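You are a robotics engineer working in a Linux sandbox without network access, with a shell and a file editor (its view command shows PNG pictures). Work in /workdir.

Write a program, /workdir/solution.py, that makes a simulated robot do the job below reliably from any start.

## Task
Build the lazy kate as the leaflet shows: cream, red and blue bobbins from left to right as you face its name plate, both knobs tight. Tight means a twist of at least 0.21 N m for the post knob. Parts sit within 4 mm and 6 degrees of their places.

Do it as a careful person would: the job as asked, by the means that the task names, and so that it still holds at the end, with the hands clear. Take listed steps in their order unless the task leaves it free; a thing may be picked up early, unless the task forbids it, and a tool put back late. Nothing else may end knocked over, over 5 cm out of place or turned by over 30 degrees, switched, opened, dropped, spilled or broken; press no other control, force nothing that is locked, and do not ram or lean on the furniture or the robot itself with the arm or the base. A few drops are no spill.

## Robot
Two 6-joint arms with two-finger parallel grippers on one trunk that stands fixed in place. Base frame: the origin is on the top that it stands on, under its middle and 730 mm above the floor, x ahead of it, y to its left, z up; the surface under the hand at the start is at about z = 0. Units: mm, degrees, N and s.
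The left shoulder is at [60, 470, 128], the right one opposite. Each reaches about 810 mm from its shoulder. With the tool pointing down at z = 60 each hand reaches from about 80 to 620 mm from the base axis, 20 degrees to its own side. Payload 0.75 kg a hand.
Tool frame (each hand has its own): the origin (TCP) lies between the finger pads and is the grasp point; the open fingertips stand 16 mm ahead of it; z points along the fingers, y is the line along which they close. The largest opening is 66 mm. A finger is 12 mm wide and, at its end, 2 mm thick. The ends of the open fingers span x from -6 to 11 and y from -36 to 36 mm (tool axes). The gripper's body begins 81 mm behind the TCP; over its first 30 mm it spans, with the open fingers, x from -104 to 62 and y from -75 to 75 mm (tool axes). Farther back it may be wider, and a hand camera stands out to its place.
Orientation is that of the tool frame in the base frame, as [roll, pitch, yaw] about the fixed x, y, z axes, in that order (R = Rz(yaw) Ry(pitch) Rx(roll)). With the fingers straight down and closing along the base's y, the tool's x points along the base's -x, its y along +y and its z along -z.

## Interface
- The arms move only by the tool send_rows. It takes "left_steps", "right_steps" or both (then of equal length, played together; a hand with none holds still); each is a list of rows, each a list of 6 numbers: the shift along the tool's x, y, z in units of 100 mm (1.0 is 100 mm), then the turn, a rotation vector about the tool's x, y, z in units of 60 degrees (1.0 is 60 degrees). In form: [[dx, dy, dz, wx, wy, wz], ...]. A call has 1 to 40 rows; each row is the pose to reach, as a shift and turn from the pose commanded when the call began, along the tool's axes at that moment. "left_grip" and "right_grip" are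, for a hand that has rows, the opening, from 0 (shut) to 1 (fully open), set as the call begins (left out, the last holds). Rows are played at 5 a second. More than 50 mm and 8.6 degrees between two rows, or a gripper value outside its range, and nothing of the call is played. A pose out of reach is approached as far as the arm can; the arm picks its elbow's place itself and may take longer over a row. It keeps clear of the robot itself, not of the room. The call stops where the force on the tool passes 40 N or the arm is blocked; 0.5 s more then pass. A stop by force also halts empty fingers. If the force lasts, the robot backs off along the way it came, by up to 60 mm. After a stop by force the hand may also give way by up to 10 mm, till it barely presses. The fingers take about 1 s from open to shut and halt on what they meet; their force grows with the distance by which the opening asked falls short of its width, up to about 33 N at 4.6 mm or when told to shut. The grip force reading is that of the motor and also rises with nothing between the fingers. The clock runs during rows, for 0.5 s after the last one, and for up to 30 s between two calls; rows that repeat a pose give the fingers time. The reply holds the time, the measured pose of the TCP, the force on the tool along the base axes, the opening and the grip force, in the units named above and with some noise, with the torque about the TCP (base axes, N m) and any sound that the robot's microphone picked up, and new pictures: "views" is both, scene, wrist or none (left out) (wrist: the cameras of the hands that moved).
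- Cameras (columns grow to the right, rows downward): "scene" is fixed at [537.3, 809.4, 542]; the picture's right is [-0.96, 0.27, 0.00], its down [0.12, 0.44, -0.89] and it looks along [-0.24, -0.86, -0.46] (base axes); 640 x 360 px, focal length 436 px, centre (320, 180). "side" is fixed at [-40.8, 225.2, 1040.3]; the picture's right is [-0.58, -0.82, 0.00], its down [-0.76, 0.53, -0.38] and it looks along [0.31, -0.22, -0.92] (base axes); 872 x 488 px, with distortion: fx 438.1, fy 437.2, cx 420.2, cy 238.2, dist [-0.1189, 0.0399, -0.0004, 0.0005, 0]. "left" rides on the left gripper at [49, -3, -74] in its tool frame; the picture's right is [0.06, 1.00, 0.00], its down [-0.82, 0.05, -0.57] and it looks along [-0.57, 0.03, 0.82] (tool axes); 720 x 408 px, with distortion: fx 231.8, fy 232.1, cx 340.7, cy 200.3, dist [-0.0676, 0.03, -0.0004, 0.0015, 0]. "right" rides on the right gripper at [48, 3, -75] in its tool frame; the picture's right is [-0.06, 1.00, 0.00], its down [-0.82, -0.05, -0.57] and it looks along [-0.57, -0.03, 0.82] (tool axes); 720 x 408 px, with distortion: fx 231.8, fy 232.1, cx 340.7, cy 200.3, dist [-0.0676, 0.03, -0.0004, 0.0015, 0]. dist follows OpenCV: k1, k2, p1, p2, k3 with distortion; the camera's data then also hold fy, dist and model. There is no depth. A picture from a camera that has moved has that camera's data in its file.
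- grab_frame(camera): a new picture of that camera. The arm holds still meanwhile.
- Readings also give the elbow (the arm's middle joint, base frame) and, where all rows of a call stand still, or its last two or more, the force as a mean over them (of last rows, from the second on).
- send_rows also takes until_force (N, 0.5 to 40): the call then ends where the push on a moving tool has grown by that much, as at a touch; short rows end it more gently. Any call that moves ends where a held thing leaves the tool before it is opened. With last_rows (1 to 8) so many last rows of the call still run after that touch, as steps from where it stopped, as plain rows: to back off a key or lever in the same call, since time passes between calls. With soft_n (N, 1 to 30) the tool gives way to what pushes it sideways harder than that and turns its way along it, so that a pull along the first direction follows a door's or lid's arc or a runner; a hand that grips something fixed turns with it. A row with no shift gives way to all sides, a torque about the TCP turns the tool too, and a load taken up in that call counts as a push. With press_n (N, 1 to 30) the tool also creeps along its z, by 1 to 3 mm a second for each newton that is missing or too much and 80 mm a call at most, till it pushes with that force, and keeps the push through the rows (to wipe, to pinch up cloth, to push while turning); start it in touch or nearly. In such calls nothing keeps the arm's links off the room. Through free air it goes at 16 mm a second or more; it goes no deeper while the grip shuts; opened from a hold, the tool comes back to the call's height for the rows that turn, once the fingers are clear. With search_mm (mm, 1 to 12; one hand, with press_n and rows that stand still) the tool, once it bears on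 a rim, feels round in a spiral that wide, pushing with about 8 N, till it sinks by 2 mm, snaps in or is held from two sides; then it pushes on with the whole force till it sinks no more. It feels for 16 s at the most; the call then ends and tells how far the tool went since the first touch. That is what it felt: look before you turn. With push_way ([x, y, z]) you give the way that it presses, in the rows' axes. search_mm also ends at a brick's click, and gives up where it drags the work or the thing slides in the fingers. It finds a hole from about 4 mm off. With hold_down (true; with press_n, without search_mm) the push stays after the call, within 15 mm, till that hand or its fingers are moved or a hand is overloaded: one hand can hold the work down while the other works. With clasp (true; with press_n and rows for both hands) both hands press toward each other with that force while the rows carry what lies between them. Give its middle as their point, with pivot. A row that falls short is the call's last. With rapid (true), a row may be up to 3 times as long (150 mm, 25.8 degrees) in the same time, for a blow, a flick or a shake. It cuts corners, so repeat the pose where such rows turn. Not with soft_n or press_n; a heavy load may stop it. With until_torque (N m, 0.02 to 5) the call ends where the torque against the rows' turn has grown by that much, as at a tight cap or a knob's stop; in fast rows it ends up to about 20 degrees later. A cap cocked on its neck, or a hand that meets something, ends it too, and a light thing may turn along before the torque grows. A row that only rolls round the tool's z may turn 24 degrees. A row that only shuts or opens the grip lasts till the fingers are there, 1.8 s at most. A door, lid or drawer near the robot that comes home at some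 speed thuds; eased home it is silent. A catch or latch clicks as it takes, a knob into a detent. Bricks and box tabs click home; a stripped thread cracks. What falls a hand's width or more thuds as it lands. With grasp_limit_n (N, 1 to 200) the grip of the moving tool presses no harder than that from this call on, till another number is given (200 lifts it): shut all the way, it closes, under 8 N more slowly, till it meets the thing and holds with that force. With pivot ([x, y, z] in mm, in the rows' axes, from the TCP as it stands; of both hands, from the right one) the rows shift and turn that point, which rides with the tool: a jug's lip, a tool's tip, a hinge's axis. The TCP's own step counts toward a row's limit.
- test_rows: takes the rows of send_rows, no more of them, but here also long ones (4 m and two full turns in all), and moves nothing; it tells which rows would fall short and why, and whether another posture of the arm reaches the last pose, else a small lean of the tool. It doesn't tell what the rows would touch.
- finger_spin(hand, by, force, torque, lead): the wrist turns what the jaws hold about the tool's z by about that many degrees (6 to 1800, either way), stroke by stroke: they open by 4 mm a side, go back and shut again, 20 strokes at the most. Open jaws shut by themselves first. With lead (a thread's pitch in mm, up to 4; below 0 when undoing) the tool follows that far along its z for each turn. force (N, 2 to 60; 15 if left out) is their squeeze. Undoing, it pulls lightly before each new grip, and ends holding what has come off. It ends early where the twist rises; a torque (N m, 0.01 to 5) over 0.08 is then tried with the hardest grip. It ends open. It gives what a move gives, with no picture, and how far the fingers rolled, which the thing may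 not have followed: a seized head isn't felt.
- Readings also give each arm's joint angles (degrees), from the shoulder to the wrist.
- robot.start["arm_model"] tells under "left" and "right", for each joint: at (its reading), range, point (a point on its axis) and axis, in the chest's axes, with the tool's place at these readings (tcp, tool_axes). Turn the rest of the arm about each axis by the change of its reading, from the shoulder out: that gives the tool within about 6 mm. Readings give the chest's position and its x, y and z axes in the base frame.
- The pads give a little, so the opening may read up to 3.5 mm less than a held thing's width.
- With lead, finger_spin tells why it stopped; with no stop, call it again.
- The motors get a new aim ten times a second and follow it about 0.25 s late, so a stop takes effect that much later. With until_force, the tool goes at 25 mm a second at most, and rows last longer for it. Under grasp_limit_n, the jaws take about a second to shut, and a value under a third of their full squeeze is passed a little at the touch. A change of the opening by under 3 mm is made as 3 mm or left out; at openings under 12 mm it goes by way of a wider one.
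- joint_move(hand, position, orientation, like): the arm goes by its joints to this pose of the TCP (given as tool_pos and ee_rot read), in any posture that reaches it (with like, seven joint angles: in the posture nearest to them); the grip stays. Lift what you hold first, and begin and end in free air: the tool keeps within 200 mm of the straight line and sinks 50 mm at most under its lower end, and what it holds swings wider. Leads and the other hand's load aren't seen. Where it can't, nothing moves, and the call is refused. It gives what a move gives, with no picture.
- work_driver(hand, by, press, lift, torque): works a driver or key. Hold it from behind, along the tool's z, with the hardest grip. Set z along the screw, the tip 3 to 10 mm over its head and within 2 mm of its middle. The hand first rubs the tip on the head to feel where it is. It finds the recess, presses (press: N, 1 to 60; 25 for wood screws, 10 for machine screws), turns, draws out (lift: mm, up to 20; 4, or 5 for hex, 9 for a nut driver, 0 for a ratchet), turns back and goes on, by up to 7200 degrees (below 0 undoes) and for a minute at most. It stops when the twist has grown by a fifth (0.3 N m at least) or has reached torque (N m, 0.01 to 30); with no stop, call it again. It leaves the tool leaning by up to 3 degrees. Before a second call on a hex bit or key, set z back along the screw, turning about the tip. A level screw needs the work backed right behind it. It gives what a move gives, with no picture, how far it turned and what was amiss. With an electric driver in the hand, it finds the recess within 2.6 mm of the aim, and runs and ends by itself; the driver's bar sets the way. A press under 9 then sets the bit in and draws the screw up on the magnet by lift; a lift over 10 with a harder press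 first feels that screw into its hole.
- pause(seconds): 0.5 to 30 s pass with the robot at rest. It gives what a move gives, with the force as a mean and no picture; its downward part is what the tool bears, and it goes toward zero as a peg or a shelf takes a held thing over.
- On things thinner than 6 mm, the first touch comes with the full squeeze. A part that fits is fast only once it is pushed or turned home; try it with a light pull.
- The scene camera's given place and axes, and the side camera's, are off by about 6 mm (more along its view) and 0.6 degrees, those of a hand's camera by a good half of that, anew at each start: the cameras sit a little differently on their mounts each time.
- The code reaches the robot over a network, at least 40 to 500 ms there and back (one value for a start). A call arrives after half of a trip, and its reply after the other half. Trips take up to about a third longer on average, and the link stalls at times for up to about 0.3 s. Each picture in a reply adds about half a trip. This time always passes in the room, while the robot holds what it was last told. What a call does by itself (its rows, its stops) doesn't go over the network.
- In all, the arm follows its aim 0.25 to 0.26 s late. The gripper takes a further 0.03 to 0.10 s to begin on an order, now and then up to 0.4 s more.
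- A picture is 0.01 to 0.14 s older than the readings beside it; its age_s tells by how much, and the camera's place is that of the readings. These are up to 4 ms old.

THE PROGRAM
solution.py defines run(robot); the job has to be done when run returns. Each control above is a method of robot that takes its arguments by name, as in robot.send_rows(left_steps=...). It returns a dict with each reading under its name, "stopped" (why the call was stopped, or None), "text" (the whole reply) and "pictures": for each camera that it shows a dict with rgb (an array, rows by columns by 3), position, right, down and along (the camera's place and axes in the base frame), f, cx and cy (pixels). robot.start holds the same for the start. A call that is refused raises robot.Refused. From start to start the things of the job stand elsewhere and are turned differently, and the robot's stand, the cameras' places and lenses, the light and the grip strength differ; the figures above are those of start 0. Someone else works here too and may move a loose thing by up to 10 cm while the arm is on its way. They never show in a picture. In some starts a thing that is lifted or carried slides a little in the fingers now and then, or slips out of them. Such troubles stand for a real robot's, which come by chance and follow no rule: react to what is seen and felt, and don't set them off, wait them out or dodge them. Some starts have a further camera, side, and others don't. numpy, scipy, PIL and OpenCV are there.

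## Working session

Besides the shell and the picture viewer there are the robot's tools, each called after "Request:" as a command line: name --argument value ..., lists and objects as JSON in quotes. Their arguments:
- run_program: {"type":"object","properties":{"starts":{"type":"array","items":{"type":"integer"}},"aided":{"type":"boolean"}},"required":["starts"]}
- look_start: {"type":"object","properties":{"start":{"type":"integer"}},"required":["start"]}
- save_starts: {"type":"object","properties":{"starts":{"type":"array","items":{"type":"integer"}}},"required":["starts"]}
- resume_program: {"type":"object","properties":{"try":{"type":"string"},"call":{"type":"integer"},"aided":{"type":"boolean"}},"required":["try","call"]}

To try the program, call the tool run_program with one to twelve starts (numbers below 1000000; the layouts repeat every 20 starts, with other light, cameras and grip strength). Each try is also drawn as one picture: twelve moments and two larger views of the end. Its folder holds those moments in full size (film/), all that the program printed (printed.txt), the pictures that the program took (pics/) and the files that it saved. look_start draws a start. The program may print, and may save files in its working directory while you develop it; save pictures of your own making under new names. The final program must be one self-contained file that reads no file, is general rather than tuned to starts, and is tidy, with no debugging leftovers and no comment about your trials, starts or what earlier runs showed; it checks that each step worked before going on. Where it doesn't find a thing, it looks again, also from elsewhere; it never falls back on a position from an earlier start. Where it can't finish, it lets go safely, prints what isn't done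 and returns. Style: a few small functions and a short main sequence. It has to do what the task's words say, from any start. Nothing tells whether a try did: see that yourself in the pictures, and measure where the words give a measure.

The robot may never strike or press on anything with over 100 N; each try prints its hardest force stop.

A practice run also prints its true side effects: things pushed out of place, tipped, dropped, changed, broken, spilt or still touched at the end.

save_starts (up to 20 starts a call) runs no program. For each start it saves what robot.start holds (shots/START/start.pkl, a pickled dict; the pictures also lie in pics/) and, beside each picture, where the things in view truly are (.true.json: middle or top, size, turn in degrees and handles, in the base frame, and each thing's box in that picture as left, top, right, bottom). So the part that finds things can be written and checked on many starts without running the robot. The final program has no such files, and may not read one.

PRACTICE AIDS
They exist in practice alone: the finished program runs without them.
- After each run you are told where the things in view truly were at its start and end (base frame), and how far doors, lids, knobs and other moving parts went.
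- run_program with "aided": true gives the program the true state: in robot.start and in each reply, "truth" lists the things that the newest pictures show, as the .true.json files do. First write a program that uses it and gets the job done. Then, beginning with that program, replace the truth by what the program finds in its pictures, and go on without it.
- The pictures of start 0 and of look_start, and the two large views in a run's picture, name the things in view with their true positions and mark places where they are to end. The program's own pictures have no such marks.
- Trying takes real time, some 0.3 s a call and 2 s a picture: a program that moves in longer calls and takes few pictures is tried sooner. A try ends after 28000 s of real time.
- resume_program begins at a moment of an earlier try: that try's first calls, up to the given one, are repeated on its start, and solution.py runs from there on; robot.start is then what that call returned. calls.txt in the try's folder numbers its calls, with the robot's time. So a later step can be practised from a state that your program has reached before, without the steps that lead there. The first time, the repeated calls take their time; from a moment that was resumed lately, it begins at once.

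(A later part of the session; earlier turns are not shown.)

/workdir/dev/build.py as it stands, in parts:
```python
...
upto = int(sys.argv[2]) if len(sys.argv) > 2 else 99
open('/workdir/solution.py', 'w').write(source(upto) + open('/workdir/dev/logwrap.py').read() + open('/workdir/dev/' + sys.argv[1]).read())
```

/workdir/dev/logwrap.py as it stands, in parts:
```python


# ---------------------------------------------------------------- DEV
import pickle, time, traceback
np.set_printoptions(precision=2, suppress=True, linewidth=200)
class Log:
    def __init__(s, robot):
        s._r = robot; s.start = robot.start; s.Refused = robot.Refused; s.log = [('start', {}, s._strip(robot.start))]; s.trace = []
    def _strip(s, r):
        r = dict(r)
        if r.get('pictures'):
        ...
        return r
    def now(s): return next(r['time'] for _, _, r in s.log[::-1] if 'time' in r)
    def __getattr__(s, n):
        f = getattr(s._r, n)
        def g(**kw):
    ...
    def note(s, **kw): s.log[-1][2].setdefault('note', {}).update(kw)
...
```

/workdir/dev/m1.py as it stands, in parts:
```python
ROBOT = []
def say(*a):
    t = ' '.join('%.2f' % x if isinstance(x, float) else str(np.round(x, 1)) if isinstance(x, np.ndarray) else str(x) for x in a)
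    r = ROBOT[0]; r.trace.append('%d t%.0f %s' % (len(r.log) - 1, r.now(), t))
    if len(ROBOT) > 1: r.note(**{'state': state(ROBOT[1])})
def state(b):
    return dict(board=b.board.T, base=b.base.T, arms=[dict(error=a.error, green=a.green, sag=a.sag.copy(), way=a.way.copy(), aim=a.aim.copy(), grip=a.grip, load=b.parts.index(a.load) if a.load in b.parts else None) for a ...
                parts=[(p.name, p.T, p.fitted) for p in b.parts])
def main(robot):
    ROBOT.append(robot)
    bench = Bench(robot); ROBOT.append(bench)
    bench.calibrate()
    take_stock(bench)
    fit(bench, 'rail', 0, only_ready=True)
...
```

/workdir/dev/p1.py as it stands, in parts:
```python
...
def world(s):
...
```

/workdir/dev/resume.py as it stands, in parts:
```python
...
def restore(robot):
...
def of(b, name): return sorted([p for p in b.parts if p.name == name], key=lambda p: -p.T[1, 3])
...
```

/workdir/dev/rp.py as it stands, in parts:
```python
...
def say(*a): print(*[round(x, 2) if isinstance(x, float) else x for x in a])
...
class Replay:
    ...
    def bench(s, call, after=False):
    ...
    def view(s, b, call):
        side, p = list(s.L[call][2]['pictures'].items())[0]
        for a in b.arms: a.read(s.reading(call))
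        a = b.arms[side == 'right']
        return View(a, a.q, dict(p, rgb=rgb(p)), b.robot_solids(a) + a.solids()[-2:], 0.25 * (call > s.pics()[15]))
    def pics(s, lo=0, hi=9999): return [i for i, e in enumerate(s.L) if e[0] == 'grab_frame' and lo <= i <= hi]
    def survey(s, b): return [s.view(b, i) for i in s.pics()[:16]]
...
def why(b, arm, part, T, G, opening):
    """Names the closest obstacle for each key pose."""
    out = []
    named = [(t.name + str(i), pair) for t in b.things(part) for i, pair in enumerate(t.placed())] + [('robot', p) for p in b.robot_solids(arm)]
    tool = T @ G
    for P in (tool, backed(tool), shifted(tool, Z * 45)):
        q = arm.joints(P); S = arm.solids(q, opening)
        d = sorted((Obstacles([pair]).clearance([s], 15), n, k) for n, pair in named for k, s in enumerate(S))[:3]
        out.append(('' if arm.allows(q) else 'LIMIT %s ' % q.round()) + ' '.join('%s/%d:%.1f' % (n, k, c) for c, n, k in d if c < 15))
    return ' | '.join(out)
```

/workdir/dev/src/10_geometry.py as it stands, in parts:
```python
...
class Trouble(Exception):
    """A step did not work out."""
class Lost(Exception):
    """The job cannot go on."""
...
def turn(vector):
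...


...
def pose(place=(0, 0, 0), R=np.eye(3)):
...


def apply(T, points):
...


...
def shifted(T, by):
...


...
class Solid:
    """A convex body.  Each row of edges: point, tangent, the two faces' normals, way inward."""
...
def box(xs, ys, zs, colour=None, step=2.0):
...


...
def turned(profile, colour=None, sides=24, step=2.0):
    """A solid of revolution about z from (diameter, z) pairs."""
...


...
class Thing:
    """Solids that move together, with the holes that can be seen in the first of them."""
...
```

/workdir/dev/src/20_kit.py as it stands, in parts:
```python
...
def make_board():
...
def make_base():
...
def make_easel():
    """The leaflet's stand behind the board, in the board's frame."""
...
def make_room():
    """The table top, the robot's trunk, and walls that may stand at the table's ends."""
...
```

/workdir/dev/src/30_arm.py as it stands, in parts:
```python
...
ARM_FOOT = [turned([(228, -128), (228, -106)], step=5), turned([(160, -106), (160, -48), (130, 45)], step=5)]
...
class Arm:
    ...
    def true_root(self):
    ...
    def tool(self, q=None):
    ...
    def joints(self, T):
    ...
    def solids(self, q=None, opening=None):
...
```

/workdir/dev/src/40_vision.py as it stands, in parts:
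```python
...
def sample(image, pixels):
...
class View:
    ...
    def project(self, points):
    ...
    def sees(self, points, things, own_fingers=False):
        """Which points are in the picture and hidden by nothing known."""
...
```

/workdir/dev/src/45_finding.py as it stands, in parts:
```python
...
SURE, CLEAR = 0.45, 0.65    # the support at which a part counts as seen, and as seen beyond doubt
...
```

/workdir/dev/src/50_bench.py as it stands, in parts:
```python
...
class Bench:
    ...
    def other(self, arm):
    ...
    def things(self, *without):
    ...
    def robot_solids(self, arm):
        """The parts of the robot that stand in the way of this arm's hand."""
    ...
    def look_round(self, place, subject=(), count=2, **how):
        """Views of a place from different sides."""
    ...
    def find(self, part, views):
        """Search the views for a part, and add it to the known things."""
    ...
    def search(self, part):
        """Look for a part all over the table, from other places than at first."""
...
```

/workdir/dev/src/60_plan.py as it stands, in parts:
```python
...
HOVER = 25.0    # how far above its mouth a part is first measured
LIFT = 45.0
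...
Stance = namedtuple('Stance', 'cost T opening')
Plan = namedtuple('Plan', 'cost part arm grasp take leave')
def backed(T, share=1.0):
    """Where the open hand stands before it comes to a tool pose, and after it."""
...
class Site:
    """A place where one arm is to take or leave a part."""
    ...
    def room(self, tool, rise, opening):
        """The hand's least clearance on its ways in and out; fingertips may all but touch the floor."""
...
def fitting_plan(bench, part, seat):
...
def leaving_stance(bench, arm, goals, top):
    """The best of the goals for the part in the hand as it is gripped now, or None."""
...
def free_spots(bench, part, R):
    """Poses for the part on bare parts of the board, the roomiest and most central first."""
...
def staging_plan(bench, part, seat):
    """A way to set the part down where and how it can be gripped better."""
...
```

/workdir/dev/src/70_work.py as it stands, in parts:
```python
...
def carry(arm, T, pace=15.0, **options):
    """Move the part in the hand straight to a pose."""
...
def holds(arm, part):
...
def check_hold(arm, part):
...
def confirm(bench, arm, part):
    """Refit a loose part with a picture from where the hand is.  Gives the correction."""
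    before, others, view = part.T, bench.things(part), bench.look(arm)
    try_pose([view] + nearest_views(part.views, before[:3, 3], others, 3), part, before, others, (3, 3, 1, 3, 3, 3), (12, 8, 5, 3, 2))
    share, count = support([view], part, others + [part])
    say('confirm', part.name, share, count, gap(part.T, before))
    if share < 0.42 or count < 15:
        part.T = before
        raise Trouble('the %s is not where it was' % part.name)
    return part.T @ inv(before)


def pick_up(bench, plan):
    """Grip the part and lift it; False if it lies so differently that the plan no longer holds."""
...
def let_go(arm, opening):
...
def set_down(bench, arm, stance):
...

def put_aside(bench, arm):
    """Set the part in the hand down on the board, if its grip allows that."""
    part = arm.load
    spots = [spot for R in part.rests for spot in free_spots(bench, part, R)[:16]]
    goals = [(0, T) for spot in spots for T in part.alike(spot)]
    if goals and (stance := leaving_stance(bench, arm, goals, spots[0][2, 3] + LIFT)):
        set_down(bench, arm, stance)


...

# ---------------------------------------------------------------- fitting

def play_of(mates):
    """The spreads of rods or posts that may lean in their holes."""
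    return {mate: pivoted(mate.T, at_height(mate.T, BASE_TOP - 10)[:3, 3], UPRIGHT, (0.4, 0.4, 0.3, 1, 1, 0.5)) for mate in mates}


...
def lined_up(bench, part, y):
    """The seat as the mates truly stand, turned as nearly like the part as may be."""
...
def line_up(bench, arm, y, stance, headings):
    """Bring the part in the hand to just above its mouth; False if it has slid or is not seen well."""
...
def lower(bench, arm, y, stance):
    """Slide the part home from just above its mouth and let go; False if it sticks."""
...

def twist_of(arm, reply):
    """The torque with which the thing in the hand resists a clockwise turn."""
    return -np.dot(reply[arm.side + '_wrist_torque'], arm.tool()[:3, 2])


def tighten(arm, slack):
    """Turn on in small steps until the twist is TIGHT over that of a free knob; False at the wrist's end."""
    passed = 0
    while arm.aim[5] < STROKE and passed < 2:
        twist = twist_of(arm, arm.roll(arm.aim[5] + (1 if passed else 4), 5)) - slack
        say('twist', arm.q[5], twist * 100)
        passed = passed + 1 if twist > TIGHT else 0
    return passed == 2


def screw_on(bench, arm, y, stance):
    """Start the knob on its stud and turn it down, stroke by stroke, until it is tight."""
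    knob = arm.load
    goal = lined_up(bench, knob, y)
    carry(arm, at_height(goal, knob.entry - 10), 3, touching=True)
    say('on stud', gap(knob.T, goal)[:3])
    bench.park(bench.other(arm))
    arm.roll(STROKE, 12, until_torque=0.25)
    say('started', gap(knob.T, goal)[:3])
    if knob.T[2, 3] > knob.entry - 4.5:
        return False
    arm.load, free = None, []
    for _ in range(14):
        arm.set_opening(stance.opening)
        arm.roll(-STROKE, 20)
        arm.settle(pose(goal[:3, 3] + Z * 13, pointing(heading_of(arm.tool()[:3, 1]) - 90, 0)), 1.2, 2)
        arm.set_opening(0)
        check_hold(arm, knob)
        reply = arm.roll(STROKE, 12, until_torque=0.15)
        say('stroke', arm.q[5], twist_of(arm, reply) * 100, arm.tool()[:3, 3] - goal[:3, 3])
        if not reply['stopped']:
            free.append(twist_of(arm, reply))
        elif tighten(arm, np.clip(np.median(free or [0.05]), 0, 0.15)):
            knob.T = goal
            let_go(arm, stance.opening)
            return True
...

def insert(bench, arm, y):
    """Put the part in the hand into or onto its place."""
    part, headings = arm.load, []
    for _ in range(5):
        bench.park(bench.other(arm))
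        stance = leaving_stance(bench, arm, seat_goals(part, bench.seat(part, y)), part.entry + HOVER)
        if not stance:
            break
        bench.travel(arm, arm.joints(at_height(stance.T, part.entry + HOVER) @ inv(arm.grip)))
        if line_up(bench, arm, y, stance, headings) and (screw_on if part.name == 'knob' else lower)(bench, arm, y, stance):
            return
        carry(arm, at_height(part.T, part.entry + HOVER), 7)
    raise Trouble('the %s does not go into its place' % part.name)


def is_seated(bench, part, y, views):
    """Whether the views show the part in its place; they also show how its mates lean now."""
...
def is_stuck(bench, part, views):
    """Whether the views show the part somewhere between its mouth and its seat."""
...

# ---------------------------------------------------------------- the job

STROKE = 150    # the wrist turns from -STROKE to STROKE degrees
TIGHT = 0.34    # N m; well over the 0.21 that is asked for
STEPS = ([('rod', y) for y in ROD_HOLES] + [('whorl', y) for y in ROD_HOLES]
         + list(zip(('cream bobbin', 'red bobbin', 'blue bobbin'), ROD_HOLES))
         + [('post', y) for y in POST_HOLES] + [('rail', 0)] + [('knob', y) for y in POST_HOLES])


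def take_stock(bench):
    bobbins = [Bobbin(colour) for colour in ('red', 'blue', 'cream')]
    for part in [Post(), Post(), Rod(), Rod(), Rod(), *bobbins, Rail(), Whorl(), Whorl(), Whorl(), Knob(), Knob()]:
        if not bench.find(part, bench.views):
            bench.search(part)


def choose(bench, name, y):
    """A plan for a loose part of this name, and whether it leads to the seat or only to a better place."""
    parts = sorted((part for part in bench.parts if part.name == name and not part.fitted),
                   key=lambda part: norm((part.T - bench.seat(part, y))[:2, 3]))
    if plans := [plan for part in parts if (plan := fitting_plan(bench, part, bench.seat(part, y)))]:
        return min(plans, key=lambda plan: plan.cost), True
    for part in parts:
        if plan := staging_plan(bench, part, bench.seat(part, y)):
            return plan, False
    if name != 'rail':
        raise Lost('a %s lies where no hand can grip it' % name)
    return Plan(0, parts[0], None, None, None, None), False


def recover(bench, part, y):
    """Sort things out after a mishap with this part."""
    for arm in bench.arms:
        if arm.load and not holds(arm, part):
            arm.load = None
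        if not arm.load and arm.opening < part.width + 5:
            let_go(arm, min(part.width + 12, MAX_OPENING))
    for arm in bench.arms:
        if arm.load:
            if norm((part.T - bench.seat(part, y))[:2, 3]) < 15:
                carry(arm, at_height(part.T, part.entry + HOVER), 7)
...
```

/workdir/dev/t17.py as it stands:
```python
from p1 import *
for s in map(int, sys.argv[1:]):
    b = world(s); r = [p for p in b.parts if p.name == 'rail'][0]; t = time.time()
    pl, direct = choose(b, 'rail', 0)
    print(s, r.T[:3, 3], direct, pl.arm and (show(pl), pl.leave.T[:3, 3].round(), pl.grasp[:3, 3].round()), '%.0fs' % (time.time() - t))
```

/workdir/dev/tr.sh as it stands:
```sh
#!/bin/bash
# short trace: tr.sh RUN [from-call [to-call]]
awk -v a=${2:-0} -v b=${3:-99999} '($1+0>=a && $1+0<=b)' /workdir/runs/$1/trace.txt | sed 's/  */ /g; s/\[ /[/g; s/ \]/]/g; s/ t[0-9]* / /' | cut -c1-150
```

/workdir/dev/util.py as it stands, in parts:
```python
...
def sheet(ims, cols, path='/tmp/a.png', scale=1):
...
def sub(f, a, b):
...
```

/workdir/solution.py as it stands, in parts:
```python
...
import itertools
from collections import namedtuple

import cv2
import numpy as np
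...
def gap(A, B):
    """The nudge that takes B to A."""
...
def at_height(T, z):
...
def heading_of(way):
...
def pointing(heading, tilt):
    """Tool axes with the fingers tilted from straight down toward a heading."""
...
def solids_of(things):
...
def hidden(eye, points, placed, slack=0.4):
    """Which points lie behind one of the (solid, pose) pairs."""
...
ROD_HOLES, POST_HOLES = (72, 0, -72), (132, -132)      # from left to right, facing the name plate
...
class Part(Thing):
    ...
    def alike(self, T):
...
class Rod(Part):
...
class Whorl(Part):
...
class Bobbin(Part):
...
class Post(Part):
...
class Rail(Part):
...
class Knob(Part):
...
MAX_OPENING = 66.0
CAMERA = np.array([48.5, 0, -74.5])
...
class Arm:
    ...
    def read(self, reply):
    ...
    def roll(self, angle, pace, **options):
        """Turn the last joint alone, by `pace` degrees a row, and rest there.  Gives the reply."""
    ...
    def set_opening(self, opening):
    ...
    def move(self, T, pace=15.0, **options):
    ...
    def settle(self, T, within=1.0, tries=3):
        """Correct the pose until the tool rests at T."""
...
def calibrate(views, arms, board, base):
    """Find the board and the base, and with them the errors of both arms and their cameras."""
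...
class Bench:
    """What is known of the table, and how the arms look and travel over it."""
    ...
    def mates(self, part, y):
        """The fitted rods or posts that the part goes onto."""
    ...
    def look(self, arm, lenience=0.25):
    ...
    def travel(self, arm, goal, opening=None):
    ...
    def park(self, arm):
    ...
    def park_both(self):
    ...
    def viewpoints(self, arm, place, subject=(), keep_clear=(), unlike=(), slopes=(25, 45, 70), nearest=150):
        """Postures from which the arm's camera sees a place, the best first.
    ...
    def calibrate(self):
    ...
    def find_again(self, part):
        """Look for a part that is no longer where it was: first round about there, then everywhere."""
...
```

```bash
cd /workdir/dev; export OMP_NUM_THREADS=1; (python3 t17.py 0 1 2 3 4 5 6 7 8 9 > /tmp/o1 2>&1 &) ; python3 t17.py 10 11 12 13 14 15 16 17 18 19 > /tmp/o2 2>&1; sleep 15; cat /tmp/o1 /tmp/o2 | cut -c1-200; ./tr.sh 012_start67 0 140 | grep -v found | head -50
```

```text
0 [ 455. -220.   16.] True ('r c6.3 (h86 t15 o34 c5.9)->(h90 t10 o44 c0.1 z160)', array([305.,  20., 160.]), array([ 0.,  2., 12.])) 0s
1 [459.  96.  16.] True ('l c2.3 (h-96 t15 o44 c2.0)->(h-90 t10 o44 c0.1 z160)', array([305.,  20., 160.]), array([ 0.,  2., 12.])) 0s
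2 [430.  20.  22.] True ('r c0.4 (h90 t20 o44 c0.3)->(h90 t20 o44 c0.1 z160)', array([305.,  20., 160.]), array([ 0.,  1., 13.])) 0s
3 [463.  29.  19.] True ('r c1.7 (h68 t31 o44 c1.2)->(h90 t30 o44 c0.2 z160)', array([305.,  20., 160.]), array([-0., -1., 13.])) 0s
4 [491. 249.  16.] True ('l c4.3 (h-89 t30 o44 c3.9)->(h-90 t30 o44 c0.2 z160)', array([305.,  20., 160.]), array([-0., -1., 13.])) 0s
5 [430.  70.  22.] True ('l c0.5 (h-90 t10 o44 c0.2)->(h-90 t10 o44 c0.1 z160)', array([305.,  70., 160.]), array([ 0.,  2., 12.])) 0s
6 [506. -72.  14.] False ('r c6.0 (h90 t31 o44 c1.7)->(h90 t30 o44 c1.0 z16)', array([ 275., -290.,   16.]), array([  -0., -127.,   13.])) 1s
7 [489.  54.  16.] False None 4s
8 [409.  23.  20.] True ('r c2.3 (h93 t19 o44 c2.1)->(h90 t20 o44 c0.1 z160)', array([305.,  20., 160.]), array([ 0.,  1., 13.])) 0s
9 [464.  -9.  19.] False ('r c6.9 (h81 t9 o44 c3.1)->(h90 t10 o44 c0.4 z16)', array([ 275., -340.,   16.]), array([   0., -124.,   12.])) 2s
10 [430.  20.  22.] True ('r c0.4 (h90 t20 o44 c0.3)->(h90 t20 o44 c0.1 z160)', array([305.,  20., 160.]), array([ 0.,  1., 13.])) 0s
11 [438.  99.  22.] True ('l c0.6 (h-89 t10 o44 c0.2)->(h-90 t10 o44 c0.1 z160)', array([305.,  70., 160.]), array([ 0.,  2., 12.])) 0s
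12 [ 467. -222.   16.] True ('r c3.1 (h82 t15 o44 c2.8)->(h90 t10 o44 c0.1 z160)', array([305., -80., 160.]), array([ 0.,  2., 12.])) 0s
13 [416. -13.  20.] True ('r c0.4 (h98 t20 o44 c0.3)->(h90 t20 o44 c0.1 z160)', array([305.,  20., 160.]), array([ 0.,  1., 13.])) 0s
14 [419.   7.  22.] True ('l c0.5 (h-100 t21 o44 c0.3)->(h-90 t20 o44 c0.2 z160)', array([305.,  20., 160.]), array([ 0.,  1., 13.])) 0s
15 [428. -36.  22.] True ('r c0.4 (h84 t20 o44 c0.2)->(h90 t20 o44 c0.1 z160)', array([305.,  20., 160.]), array([ 0.,  1., 13.])) 0s
16 [430.  70.  22.] True ('l c0.5 (h-90 t10 o44 c0.2)->(h-90 t10 o44 c0.1 z160)', array([305.,  70., 160.]), array([ 0.,  2., 12.])) 0s
17 [486. 115.  16.] False None 3s
18 [430.  20.  22.] True ('r c0.4 (h90 t20 o44 c0.3)->(h90 t20 o44 c0.1 z160)', array([305.,  20., 160.]), array([ 0.,  1., 13.])) 0s
19 [439.  95.  22.] True ('l c0.4 (h-85 t20 o44 c0.3)->(h-90 t20 o44 c0.2 z160)', array([305.,  20., 160.]), array([ 0.,  1., 13.])) 0s
37 PLAN rail False right 11.26 [491.2 53.4 16.3] [207.1 19.1 16.]
39 confirm rail 0.71 222 [-0. -0.2 -0.3 0. -0.5 -0.1]
44 grip [2.2 1. -1.3 -0.2 -0. -0.2] 26.90
46 TROUBLE the right arm was stopped: stopped in row 7 (right hand): the held thing left the tool; the commanded pose is now the measured one
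56 PLAN rail True left 0.55 [428.9 42. 21.6] [307. 19.3 159.5]
56 PLAN rod True right 0.19 [396.7 -325.8 86.] [307. 91.3 93.]
58 confirm rod 0.83 94 [-0.1 -0.2 -0.5 0.4 0.3 0.3]
61 grip [-0.4 -0.2 -0.5 -0. -0.2 -0.1] 7.00
67 watch [118.6 186.2 167.1] -88.19
68 measure 0.76 1 [1.5 2.4 1.7 1.1 -0.2 0.] base [-0.1 -0.1 0.1] 0.93
74 measure 0.72 1 [-0.1 -0.8 -1.3 0.2 -0.3 -0.] base [-0. -0. 0.] 0.94
80 measure 0.73 1 [0. -0.3 -0.6 -0.2 0.1 0.] base [0.2 -0. -0.] 0.93
86 measure 0.70 1 [0.1 0. 0.5 -0. 0.1 0.] base [-0.2 0. 0.] 0.93
87 sink 110.00 [-0.6 -0.1 -0.4 -0. 0.1 0.]
88 sink 101.00 [-0.6 0.2 3.2 0.2 -0. 0.1]
89 sink 90.00 [-1.1 -0.8 3.1 0.1 0.1 -0.4]
93 seated 0.77 [-0.2 0.1 -0.4 0.1 -0.1 0.] []
96 PLAN rod True right 0.12 [396.9 -266.2 85.7] [306.9 19.1 93.]
98 confirm rod 0.77 90 [-0.2 0.3 -0.4 0.4 0.3 -0.1]
103 grip [-0.4 -0. -0.4 -0.1 -0. -0.1] 6.60
110 watch [155.9 157.1 166.7] -102.29
111 measure 0.74 1 [1.2 0.6 -1.1 0.9 -0.5 0.1] base [0.1 -0.1 -0.] 0.97
114 measure 0.68 1 [-0.1 0.4 0.9 0.2 -0.1 -0.1] base [-0. 0.1 -0.] 0.97
115 sink 110.00 [-0.6 0.7 1.4 0.3 -0.1 0.]
116 sink 101.00 [-0.3 0.4 -0.1 0.3 0. -0.5]
117 sink 90.00 [-0.7 0.3 2.4 0.4 -0.1 -0.3]
121 seated 0.75 [-0. 0.3 -0.7 0.2 -0.2 -0.] []
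124 PLAN rod True right 0.13 [397. -206.3 85.6] [307.1 -52.8 93.]
126 confirm rod 0.70 92 [-0.8 0.2 -0.2 0.2 0.6 0.4]
131 grip [0.5 -0.1 -1.5 0.1 0.2 -0.1] 6.60
137 watch [160.5 88.2 166.6] -102.28
138 measure 0.73 1 [2.2 1.9 1. 0.6 -1.1 -0.1] base [-0.1 -0.1 -0.] 0.98
Traceback (most recent call last):
 File "solution.py", line 1569, in run
 try: main(robot)
 ~~~~^^^^^^^
 File "solution.py", line 1587, in main
 fit(bench, name, y)
 ~~~^^^^^^^^^^^^^^^^
 File "solution.py", line 1520, in fit
 recover(bench, part, y)
 ~~~~~~~^^^^^^^^^^^^^^^^
 File "solution.py", line 1511, in recover
 bench.find_again(part)
 ~~~~~~~~~~~~~~~~^^^^^^
 File "solution.py", line 1059, in find_again
 self.search(part)
 ~~~~~~~~~~~^^^^^^
 File "solution.py", line 1053, in search
 raise Lost('a %s is nowhere to be seen' % part.name)
```

```bash
cd /workdir/dev; export OMP_NUM_THREADS=1; cat > t19.py <<'E'
from rp import *
ims=[]
for run in sys.argv[1:]:
    R = Replay(run); b = R.bench(40); vs = R.survey(b)
    row=[]
    for side in (-1,1):
        ys, zs = np.meshgrid(np.arange(100,-100,-0.5), np.arange(48,10,-0.5))
        P = apply(b.base.T, np.stack([ys*0+55*side, ys, zs],-1))
        c = apply(b.base.T,(55*side,0,30)); n = b.base.T[:3,0]*side
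        sc = [((v.eye-c)@n/norm(v.eye-c)**2 if v.sees(c[None]+n,[b.board,b.base])[0] else -1) for v in vs]
        o = np.argsort(sc)[::-1][:2]; print(run, side, o, np.array(sc)[o]*1000)
        for k in o: row.append(sample(vs[k].rgb, vs[k].project(P)))
    ims+=row
sheet(ims,4)
E
python3 t19.py 012_start44 012_start48 012_start50 012_start52 012_start57 012_start60 012_start66 012_start73
```

```text
012_start44 -1 [5 9] [0.41 0.3 ]
012_start44 1 [6 4] [ 0.27 -0.14]
012_start48 -1 [13  5] [0.3 0.3]
012_start48 1 [6 4] [ 0.3  -0.11]
012_start50 -1 [13  9] [0.35 0.23]
012_start50 1 [6 4] [ 0.31 -0.11]
012_start52 -1 [13  9] [0.44 0.35]
012_start52 1 [14  4] [ 0.35 -0.17]
012_start57 -1 [13  1] [0.27 0.25]
012_start57 1 [6 4] [ 0.32 -0.14]
012_start60 -1 [13  5] [0.32 0.31]
012_start60 1 [ 6 12] [ 0.28 -0.17]
012_start66 -1 [5 1] [0.32 0.28]
012_start66 1 [ 6 12] [ 0.34 -0.17]
012_start73 -1 [5 1] [0.25 0.25]
012_start73 1 [6 4] [ 0.29 -0.12]
```

View /tmp/a.png

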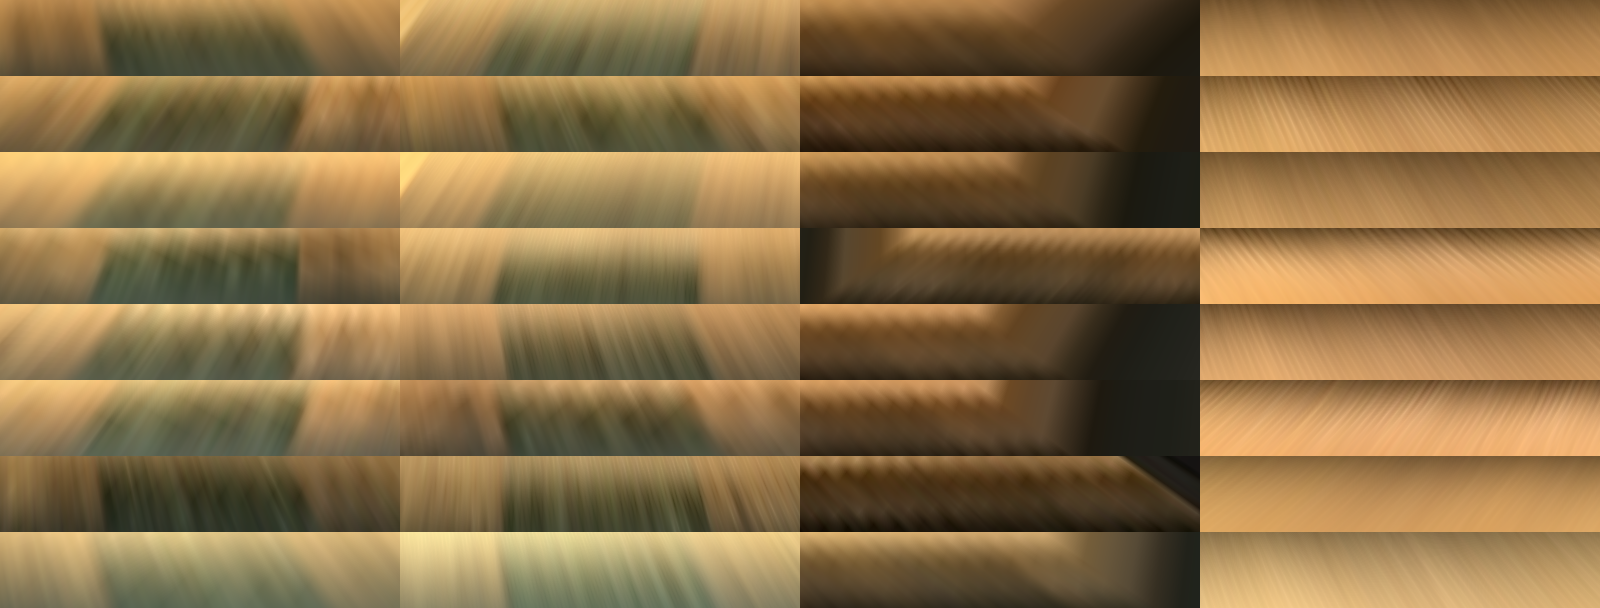

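```bash
cd /workdir/dev; cp -r src src_bak_012; cat devlib.py | head -40; cat > ed.py <<'E'
from util import sub
# B: the arms' feet belong to the room
sub('20', '''def make_room():
    """The table top, the robot's trunk, and walls that may stand at the table's ends."""
    trunk = [turned([(125, 0), (125, 120)], step=8), turned([(70, 120), (70, 900)], step=12)]
    walls = [box((-400, 800), (side * 615, side * 700), (0, 900), step=100) for side in (-1, 1)]
    return Thing('room', [box((-100, 800), (-700, 700), (-50, 0), step=100)] + trunk + walls)
''', '''def make_room(shoulders):
    """The table top, the robot's trunk, the feet of its arms, and walls that may stand at the table's ends."""
    trunk = [turned([(125, 0), (125, 120)], step=8), turned([(70, 120), (70, 900)], step=12)]
    foot = [turned([(242, 0), (242, 25)]), turned([(170, 25), (170, 80), (140, 173)])]
    feet = [Solid(solid.corners + (x, y, 0), step=5) for solid in foot for x, y, _ in shoulders]
    walls = [box((-400, 800), (side * 615, side * 700), (0, 900), step=100) for side in (-1, 1)]
    return Thing('room', [box((-100, 800), (-700, 700), (-50, 0), step=100)] + trunk + feet + walls)
''')
sub('30', '''ARM_FOOT = [turned([(228, -128), (228, -106)], step=5), turned([(160, -106), (160, -48), (130, 45)], step=5)]
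''', '')
sub('30', '''        reply = self.robot.send_rows(**options)
''', '''        try:
            reply = self.robot.send_rows(**options)
        except self.robot.Refused as refusal:
            raise Trouble('a move of the %s arm was refused: %s' % (self.side, refusal))
''')
sub('50', '''        self.board, self.base, self.easel, self.room = make_board(), make_base(), make_easel(), make_room()
''', '''        self.board, self.base, self.easel = make_board(), make_base(), make_easel()
        self.room = make_room([arm.root[:3, 3] for arm in self.arms])
''')
sub('50', '''    def robot_solids(self, arm):
        """The parts of the robot that stand in the way of this arm's hand."""
        return self.other(arm).solids() + [(solid, each.true_root()) for each in self.arms for solid in ARM_FOOT]

''', '')
sub('50', "+ self.robot_solids(arm)\n", "+ self.other(arm).solids()\n")
sub('50', "picture, self.robot_solids(arm) + arm.solids()[-2:], lenience", "picture, self.other(arm).solids() + arm.solids()[-2:], lenience")
sub('50', "picture, self.robot_solids(arm) + arm.solids(q)[-2:])", "picture, self.other(arm).solids() + arm.solids(q)[-2:])")
sub('50', "if share > 0.55 or (share > 0.2", "if share > CLEAR or (share > 0.2")
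# C
sub('50', '''    """Postures above and behind one."""
    T = arm.tool(q)
    lifted = [arm.joints(shifted(T @ pose(-Z * back), Z * up)) for up in (30, 75, 135, 210) for back in (0, 50)]
    return lifted + [p''', '''    """Postures above one, behind it, and nearer to the robot."""
    T = arm.tool(q)
    lifted = [arm.joints(shifted(T @ pose(-Z * back), Z * up)) for up in (30, 75, 135, 210) for back in (0, 50)]
    nearer = [arm.joints(shifted(T, (-50, 0, up))) for up in (0, 75, 150)]
    return lifted + nearer + [p''')
sub('50', "        raise Trouble('the kit board and the base are", "        raise Lost('the kit board and the base are")
sub('40', "raise Trouble('the kit board is not in sight')", "raise Lost('the kit board is not in sight')")
sub('50', '''        self.parts = [each for each in self.parts if each is not part]
        if not self.find(part, self.look_round(np.r_[part.T[:2, 3], 50], count=3, slopes=(55, 75), nearest=240)):
            self.search(part)
''', '''        last = part.T[:3, 3]
        views = self.look_round(np.r_[last[:2], 50], [part], count=3, slopes=(55, 75), nearest=240)
        self.parts.remove(part)
        if not self.find(part, views):
            self.search(part)
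        part.seen_twice = norm(part.T[:3, 3] - last) < 6

    def find_name_plate(self):
        """Turn the base's frame so that its x points away from someone who faces the name plate."""
        ys = np.tile(np.arange(-140, 141, 4), 3)
        face = apply(self.base.T, np.c_[np.full(len(ys), -55.5), ys, np.repeat((23, 29, 35), len(ys) // 3)])
        for view in self.look_round(apply(self.base.T, (-64, 0, 30)), count=1, slopes=(25, 45), unlike=[90]):
            hue, seen = sample(view.tone, view.project(face))[:, :2], view.sees(face, self.things())
            middle, ends = hue[seen & (abs(ys) < 40)], hue[seen & (abs(ys) > 60)]
            if min(len(middle), len(ends)) > 10:
                say('plate', view.eye, np.median(middle, axis=0) * 100, np.median(ends, axis=0) * 100, len(middle), len(ends))
                if norm(np.median(middle, axis=0) - np.median(ends, axis=0)) < 0.08:
                    self.base.T = self.base.T @ pose(R=turn(Z * 180))
                return
        raise Lost('the side of the base that has the name plate cannot be made out')
''')
sub('50', '''    def look_round(self, place, subject=(), count=2, **how):''', '''    def look_round(self, place, subject=(), count=2, unlike=(), **how):''')
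sub('50', '''unlike=[v.heading for v in views], **how)):''', '''unlike=[*unlike, *(v.heading for v in views)], **how)):''')
sub('20', '''        self.colour, self.fitted, self.views = colour, False, []
''', '''        self.colour, self.views = colour, []
        self.fitted = self.seen_twice = False
''')
E
python3 ed.py; sed -i 's/b.robot_solids(a)/b.other(a).solids()/; s/b.robot_solids(arm)/b.other(arm).solids()/' rp.py; grep -n robot_solids *.py src/* | head
```

```text
import glob, pickle, json, numpy as np, cv2, sys
np.set_printoptions(precision=2, suppress=True, linewidth=200)
from util import *
def source(upto=99): return ''.join(open(f).read() for f in sorted(glob.glob('/workdir/dev/src/*.py')) if int(f.split('/')[-1][:2]) <= upto)
def truth(s):
    T = {}
    for f in glob.glob(f'/workdir/shots/{s % 20}/pics/*.true.json'):
        for t in json.load(open(f))['things']: T[(t['name'], tuple(t['centre']))] = t
    return list(T.values())
class Fake:
    def __init__(s, start): s.start = start
def draw(view, things, scale=1, blockers=None, extra=()):
    im = cv2.resize(view.rgb, None, fx=scale, fy=scale, interpolation=cv2.INTER_CUBIC)
    def dots(P, col):
        for u in view.project(P):
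            x, y = ((u + .5) * scale - .5).round().astype(int); im[max(y, 0):y + 1 + (scale > 1), max(x, 0):x + 2] = col
    for b in things:
        rows = view.outline(b, things if blockers is None else blockers)
        dots(b.edges[rows, :3] @ b.T[:3, :3].T + b.T[:3, 3], (255, 0, 255))
    for sol, T in extra:
        P = sol.edges[:, :3] @ T[:3, :3].T + T[:3, 3]; dots(P[view.frames(P)], (0, 255, 255))
    return im
def replay_views(run, G):
    """All views of a dev run, with the calibration noted in it; each has .call and .other (the other arm's q, opening)."""
    L = load(run); robot = Fake(L[0][2]); arms = [G['Arm'](robot, s) for s in ('left', 'right')]
    nt = [r['note'] for n, kw, r in L if 'errors' in r.get('note', {})][0]
    for a, e, g in zip(arms, nt['errors'], nt['greens']): a.error, a.green = e, g
    board, base = G['make_board'](), G['make_base'](); board.T, base.T = nt['board'], nt['base']
    V = {}
    for i, (n, kw, r) in enumerate(L):
        if 'left_ee_rot' in r:
            for a in arms: a.read(r)
        for a, b in (arms, arms[::-1]):
            p = (r.get('pictures') or {}).get(a.side)
            if p and 'file' in p:
                v = G['View'](a, dict(p, rgb=rgb(p))); v.call = i; v.other = (b, b.q, b.opening); V[i] = v
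    return L, arms, board, base, V
def crop(v, im, P, w, h, scale):
    c = ((v.project(np.array(P, float)) + .5) * scale).astype(int); x = int(np.clip(c[0] - w // 2, 0, im.shape[1] - w)); y = int(np.clip(c[1] - h // 2, 0, im.shape[0] - h))
    return im[y:y + h, x:x + w]
ed.py:28:sub('50', '''    def robot_solids(self, arm):
ed.py:33:sub('50', "+ self.robot_solids(arm)\n", "+ self.other(arm).solids()\n")
ed.py:34:sub('50', "picture, self.robot_solids(arm) + arm.solids()[-2:], lenience", "picture, self.other(arm).solids() + arm.solids()[-2:], lenience")
ed.py:35:sub('50', "picture, self.robot_solids(arm) + arm.solids(q)[-2:])", "picture, self.other(arm).solids() + arm.solids(q)[-2:])")
```

```bash
cd /workdir/dev; cat > ed.py <<'E'
from util import sub
import re
sub('50', '''        last = part.T[:3, 3]
        views = self.look_round(np.r_[last[:2], 50], [part], count=3, slopes=(55, 75), nearest=240)
        self.parts.remove(part)
        if not self.find(part, views):
''', '''        self.parts, last = [each for each in self.parts if each is not part], part.T[:3, 3]
        if not self.find(part, self.look_round(np.r_[last[:2], 50], count=3, slopes=(55, 75), nearest=240)):
''')
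sub('70', '''    if share < 0.42 or count < 15:
''', '''    least, part.seen_twice = 0.3 if part.seen_twice else 0.5, False
    if share < least or count < 15:
''')
f='/workdir/dev/src/70_work.py'; s=open(f).read()
a=s.index('def put_aside'); b=s.index('# ---------------------------------------------------------------- fitting')
s=s[:a]+'''def restage(bench, plan):
    """Move a part to where it can be gripped better."""
    if pick_up(bench, plan):
        set_down(bench, plan.arm, plan.leave)


def put_aside(bench, arm):
    """Set the part in the hand down on the board: the way it lies best, or else the way it is held."""
    part = arm.load
    for R in (*part.rests, part.T[:3, :3]):
        spots = free_spots(bench, part, R)[:16]
        goals = [(0, T) for spot in spots for T in part.alike(spot)]
        if goals and (stance := leaving_stance(bench, arm, goals, spots[0][2, 3] + LIFT)):
            return set_down(bench, arm, stance)


def draw_nearer(bench, plan):
    """Press the open fingertips on the far edge of the rail and draw it toward the robot."""
    rail, arm, start, end = plan.part, plan.arm, plan.take.T, plan.leave.T
    bench.travel(arm, arm.joints(backed(start)), MAX_OPENING)
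    confirm(bench, arm, rail)
    arm.move(shifted(start, Z * 8), 10)
    arm.move(shifted(start, Z * -4), 4, touching=True)
    say('press', gap(arm.tool(), start))
    arm.move(shifted(end, Z * -4), 4, touching=True)
    say('pulled', gap(arm.tool(), end))
    arm.move(shifted(arm.tool(), Z * 15), 5)
    arm.move(backed(arm.tool()))
    rail.T = shifted(rail.T, gap(end, start)[:3])
    bench.find_again(rail)


'''+s[b:]
a=s.index('def twist_of'); b=s.index('def insert')
s=s[:a]+'''def twist_of(arm, reply):
    """The torque with which the thing in the hand resists a clockwise turn."""
    return -np.dot(reply[arm.side + '_wrist_torque'], arm.tool()[:3, 2])


def over_knob(knob, heading):
    return pose((*knob.T[:2, 3], knob.seat + 11.5), pointing(heading, 0))


def regrip(arm, knob, angle, inset):
    """Open, wind the wrist back to an angle, and shut on the knob with its axis at tool x = inset."""
    arm.set_opening(45)
    arm.roll(angle, 20)
    arm.settle(over_knob(knob, heading_of(arm.tool()[:3, 1]) - 90) @ pose(-X * inset), 1.2, 3 if inset else 2)
    arm.set_opening(0)
    check_hold(arm, knob)


def tighten(arm, knob, free):
    """Turn on in small steps with the middle of the pads; whether the twist gets to TIGHT over `free`."""
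    regrip(arm, knob, -30, 4.5)
    start, twists = arm.tool()[:3, 3], [0, 0]
    while min(twists[-2:]) < TIGHT:
        slipping = arm.opening < knob.width - 3 or norm(arm.tool()[:3, 3] - start) > 3.5
        if slipping or len(twists) > 24 or (len(twists) > 10 and max(twists) < 0.1):
            break
        twists.append(twist_of(arm, arm.roll(arm.aim[5] + np.clip((TIGHT - twists[-1]) * 20, 1.5, 4), 5)) - free)
    say('tighten', np.array(twists[2:]) * 100, free * 100, arm.opening, arm.tool()[:3, 3] - start, (inv(arm.tool()) @ knob.T)[:3, 3])
    return min(twists[-2:]) >= TIGHT


def turn_down(arm, knob):
    """Turn a knob that sits on its stud, stroke by stroke, until it is tight."""
    free = [0.04]
    for _ in range(14):
        regrip(arm, knob, -STROKE, 0)
        reply = arm.roll(STROKE, 12, until_torque=0.12)
        say('stroke', arm.q[5], twist_of(arm, reply) * 100, arm.opening, arm.tool()[:3, 3] - knob.T[:3, 3])
        if not reply['stopped']:
            free.append(twist_of(arm, reply))
        elif tighten(arm, knob, np.clip(np.median(free), 0, 0.1)):
            return let_go(arm, 45)
    raise Trouble('a knob does not come tight')


def screw_on(bench, arm, y):
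    """Start the knob on its stud from just above it and turn it tight; False if it does not take."""
    knob, goal = arm.load, lined_up(bench, arm.load, y)
    carry(arm, at_height(goal, knob.entry - 10), 3, touching=True)
    say('on stud', gap(knob.T, goal)[:3])
    bench.park(bench.other(arm))
    arm.roll(STROKE, 12, until_torque=0.25)
    say('started', gap(knob.T, goal)[:3])
    if knob.T[2, 3] > knob.entry - 4.5:
        return False
    arm.load, knob.T = None, goal
    turn_down(arm, knob)
    return True


def screw_on_again(bench, knob):
    """Go back to a knob that has been left on its stud, and turn it tight."""
    arm = min(bench.arms, key=lambda arm: norm((arm.root - knob.T)[:3, 3]))
    over = over_knob(knob, heading_of((knob.T - arm.root)[:3, 3]))
    bench.travel(arm, arm.joints(backed(over)), 45)
    confirm(bench, arm, knob)
    arm.move(over, 8)
    turn_down(arm, knob)


'''+s[b:]
s=s.replace('''        if line_up(bench, arm, y, stance, headings) and (screw_on if part.name == 'knob' else lower)(bench, arm, y, stance):
            return
''','''        if line_up(bench, arm, y, stance, headings):
            if screw_on(bench, arm, y) if part.name == 'knob' else lower(bench, arm, y, stance):
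                return
''')
a=s.index('# ---------------------------------------------------------------- the job')
s=s[:a]
s=s.replace('''# ---------------------------------------------------------------- fitting
''','''# ---------------------------------------------------------------- fitting

STROKE = 150    # the wrist turns from -STROKE to STROKE degrees
TIGHT = 0.3     # N m; well over the 0.21 that is asked for

''')
open(f,'w').write(s)
open('/workdir/dev/src/80_job.py','w').write('''# ---------------------------------------------------------------- the job

STEPS = ([('rod', y) for y in ROD_HOLES] + [('whorl', y) for y in ROD_HOLES]
         + list(zip(('cream bobbin', 'red bobbin', 'blue bobbin'), ROD_HOLES))
         + [('post', y) for y in POST_HOLES] + [('rail', 0)] + [('knob', y) for y in POST_HOLES])


def take_stock(bench):
    """Find every part of the kit, the tall ones first."""
    bobbins = [Bobbin(colour) for colour in ('red', 'blue', 'cream')]
    for part in [Post(), Post(), Rod(), Rod(), Rod(), *bobbins, Rail(), Whorl(), Whorl(), Whorl(), Knob(), Knob()]:
        if not bench.find(part, bench.views):
            bench.search(part)


def look_again(bench, plan):
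    bench.find_again(plan.part)


def choose(bench, name, y):
    """What to do next about a loose part of this name, and the plan for it."""
    parts = sorted((part for part in bench.parts if part.name == name and not part.fitted),
                   key=lambda part: norm((part.T - bench.seat(part, y))[:2, 3]))
    if plans := [plan for part in parts if (plan := fitting_plan(bench, part, bench.seat(part, y)))]:
        return pick_up, min(plans, key=lambda plan: plan.cost)
    for part in parts:
        if name == 'rail' and (plan := drawing_plan(bench, part)):
            return draw_nearer, plan
        if plan := staging_plan(bench, part, bench.seat(part, y)):
            return restage, plan
    for part in parts:
        if not part.seen_twice:
            return look_again, Plan(0, part, None, None, None, None)
    raise Lost('a %s lies where no hand can grip it' % name)


def recover(bench, part, y):
    """Sort things out after a mishap with this part."""
    seat = bench.seat(part, y)
    at_seat = norm((part.T - seat)[:2, 3]) < 15
    for arm in bench.arms:
        if arm.load and holds(arm, part):
            if at_seat:
                carry(arm, at_height(part.T, part.entry + HOVER), 7)
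            bench.park(bench.other(arm))
            return put_aside(bench, arm)
        if arm.load or arm.opening < part.width + 5:
            let_go(arm, min(part.width + 14, MAX_OPENING))
    views = at_seat and bench.look_round(seat[:3, 3], [part, *bench.mates(part, y)], slopes=(25, 45))
    if not (views and (is_seated(bench, part, y, views) or is_stuck(bench, part, views))):
        bench.find_again(part)
    elif part.name == 'knob':
        part.fitted, part.views = False, views
        screw_on_again(bench, part)
        if not is_seated(bench, part, y, bench.look_round(seat[:3, 3], [part], slopes=(25, 45))):
            raise Trouble('the knob is tight but not down')


def fit(bench, name, y, only_ready=False):
    """One step of the leaflet, tried again after mishaps; or only bring the part to where it can be gripped."""
    part, troubled = None, False
    for _ in range(20):
        try:
            if troubled and part:
                recover(bench, part, y)
            troubled = False
            if arm := next((arm for arm in bench.arms if arm.load), None):
                insert(bench, arm, y)
                troubled = not is_seated(bench, part, y, [bench.look(each) for each in bench.arms])
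                continue
            bench.park_both()
            if part and part.fitted:
                return
            action, plan = choose(bench, name, y)
            part = plan.part
            say('PLAN', part.name, action.__name__, plan.arm and plan.arm.side, plan.cost, part.T[:3, 3], plan.leave and plan.leave.T[:3, 3])
            if only_ready and action is pick_up:
                return
            action(bench, plan)
        except Trouble as trouble:
            say('TROUBLE', trouble)
            troubled = True
    raise Lost('the %s could not be fitted' % name)


def stand_clear(bench):
    """Put down whatever is still held and take both hands away."""
    for arm in bench.arms:
        with suppress(Trouble):
            if arm.load:
                put_aside(bench, arm)
    for arm in bench.arms:
        with suppress(Trouble):
            if arm.load or arm.opening < 30:
                let_go(arm, MAX_OPENING)
            bench.park(arm)


def run(robot):
    bench, steps = Bench(robot), list(STEPS)
    say('begin', bench)
    try:
        bench.calibrate()
        take_stock(bench)
        bench.find_name_plate()
        fit(bench, 'rail', 0, only_ready=True)
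        while steps:
            fit(bench, *steps[0])
            steps.pop(0)
        print('The lazy kate is built, and both knobs are tight.')
    except (Trouble, Lost) as reason:
        say('LOST', reason)
        print('Stopped: %s. Not fitted: %s.' % (reason, ', '.join(name for name, _ in steps)))
        stand_clear(bench)
''')
sub('10', "from collections import namedtuple\n", "from collections import namedtuple\nfrom contextlib import suppress\n")
f='/workdir/dev/src/60_plan.py'; s=open(f).read().rstrip()+'''


def drawing_plan(bench, rail):
    """A way to draw a rail that lies flat and too near the leaflet toward the robot; its stances are tool poses."""
    beyond = apply(inv(bench.board.T), rail.T[:3, 3])[0] - 120
    across = np.cross(rail.T[:3, 1], Z)
    across *= np.sign(across[0]) / norm(across)
    if beyond < -10 or across[0] < 0.7 or abs(rail.T[2, 0]) > 0.4:
        return None
    edge = max(apply(rail.T, rail.corners * (1, 0, 1)), key=lambda point: point[2] + 0.4 * point @ across)
    for tilt, slide in itertools.product((30, 37, 44, 51), (0, 35, -35)):
        tip = edge + across * 6 - Z * 4 + rail.T[:3, 1] * slide
        start = pose(tip, pointing(heading_of(across), tilt)) @ pose((-9, 0, -16))
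        end = shifted(start, -across * (max(beyond, 20) + 2))
        for arm in sorted(bench.arms, key=lambda arm: norm(arm.root[:3, 3] - tip)):
            site = Site(bench, arm, rail, [(0, shifted(rail.T, Z * 3))], 0)
            if min(site.room(T, 0, MAX_OPENING) for T in (start, end)) > 3:
                return Plan(0, rail, arm, None, Stance(0, start, MAX_OPENING), Stance(0, end, MAX_OPENING))


'''
open(f,'w').write(s)
open('/workdir/dev/m1.py','w').write('''ROBOT = []
def say(*a):
    if a[0] == 'begin': return ROBOT.append(a[1])
    t = ' '.join('%.2f' % x if isinstance(x, float) else str(np.round(x, 1)) if isinstance(x, np.ndarray) else str(x) for x in a)
    r = ROBOT[0]; r.trace.append('%d t%.0f %s' % (len(r.log) - 1, r.now(), t))
    if len(ROBOT) > 1: r.note(**{'state': state(ROBOT[1])})
def state(b):
    return dict(board=b.board.T, base=b.base.T, arms=[dict(error=a.error, green=a.green, sag=a.sag.copy(), way=a.way.copy(), aim=a.aim.copy(), grip=a.grip, load=b.parts.index(a.load) if a.load in b.parts else None) for a in b.arms],
                parts=[(p.name, p.T, p.fitted) for p in b.parts])
def main(robot):
    ROBOT.append(robot)
    job(robot)
''')
sub('logwrap.py', 'import pickle, time, traceback\n', 'import pickle, time, traceback\njob = run\n')
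E
python3 ed.py; python3 build.py m1.py; python3 -m pyflakes ../solution.py 2>&1 | head; sed -i 's/pl, direct = choose/direct, pl = choose/; s/print(s, r.T\[:3, 3\], direct,.*/print(s, r.T[:3, 3], direct.__name__, pl.cost)/' t17.py; export OMP_NUM_THREADS=1; python3 t17.py 6 7 9 17
cat > t19.py <<'E'
from p1 import *
for s in range(20):
    b = world(s); place = apply(b.base.T, (-64, 0, 30))
    ys = np.tile(np.arange(-140, 141, 4), 3)
    face = apply(b.base.T, np.c_[np.full(len(ys), -55.5), ys, np.repeat((23, 29, 35), len(ys) // 3)])
    out=[]
    for arm in sorted(b.arms, key=lambda arm: norm(arm.root[:3, 3] - place)):
        q = next(b.viewpoints(arm, place, slopes=(25,45), unlike=[90]), None)
        if q is not None:
            eye = apply(arm.tool(q), CAMERA); seen = ~hidden(eye, face, solids_of(b.things()))
            out.append((eye.round(), (seen & (abs(ys)<40)).sum(), (seen & (abs(ys)>60)).sum()))
    print(s, *out)
E
python3 t19.py | sed 's/np.int64//g; s/array//g'
```

```text
python3.13: No module named pyflakes
6 [506. -72.  14.] restage 6.044479579500624
7 [489.  54.  16.] draw_nearer 0
9 [464.  -9.  19.] draw_nearer 0
17 [486. 115.  16.] draw_nearer 0
0 (([149.,  73., 136.]), (57), (120)) (([149., -33., 136.]), (57), (120))
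1 (([149.,  73., 136.]), (57), (120)) (([149., -33., 136.]), (57), (120))
2 (([149.,  73., 136.]), (57), (120)) (([149., -33., 136.]), (57), (120))
3 (([149.,  73., 136.]), (57), (120)) (([149., -33., 136.]), (57), (120))
4 (([149.,  73., 136.]), (57), (120)) (([149., -33., 136.]), (57), (120))
5 (([149., 123., 136.]), (57), (120)) (([149.,  17., 136.]), (57), (120))
6 (([149., 123., 136.]), (57), (120)) (([149.,  17., 136.]), (57), (120))
7 (([149.,  73., 136.]), (57), (120)) (([149., -33., 136.]), (57), (120))
8 (([149.,  73., 136.]), (57), (120)) (([149., -33., 136.]), (57), (120))
9 (([149.,  73., 136.]), (57), (120)) (([149., -33., 136.]), (57), (120))
10 (([149.,  73., 136.]), (57), (120)) (([149., -33., 136.]), (57), (120))
11 (([149., 123., 136.]), (57), (120)) (([149.,  17., 136.]), (57), (120))
12 (([ 149., -133.,  136.]), (57), (120)) (([149., -27., 136.]), (57), (120))
13 (([149.,  73., 136.]), (57), (120)) (([149., -33., 136.]), (57), (120))
14 (([149.,  73., 136.]), (57), (120)) (([149., -33., 136.]), (57), (120))
15 (([149.,  73., 136.]), (57), (120)) (([149., -33., 136.]), (57), (120))
16 (([149., 123., 136.]), (57), (120)) (([149.,  17., 136.]), (57), (120))
17 (([149.,  73., 136.]), (57), (120)) (([149., -33., 136.]), (57), (120))
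18 (([149.,  73., 136.]), (57), (120)) (([149., -33., 136.]), (57), (120))
19 (([149.,  73., 136.]), (57), (120)) (([149., -33., 136.]), (57), (120))
```

```bash
cd /workdir/dev; cat > k.py <<'E'
def main(robot):
    b = restore(robot); arm = b.arms[0]
    post = of(b, 'post')[0]; knob = min(of(b, 'knob'), key=lambda k: norm((k.T - post.T)[:2, 3])); say(knob.T[:3, 3], apply(post.T, Z * 77))
    arm.load = None; knob.T = pose(np.r_[apply(post.T, Z * 77)[:2], 175.5])
    turn_down(arm, knob)
    say(is_seated(b, knob, 132, [b.look(each) for each in b.arms]))
    recover(b, knob, 132)
    b.find_name_plate()
    fit(b, 'knob', -132)
    print('\n'.join(robot.trace))
E
python3 resume.py 012_start48 492 k.py
```

```text
resume at 492
```

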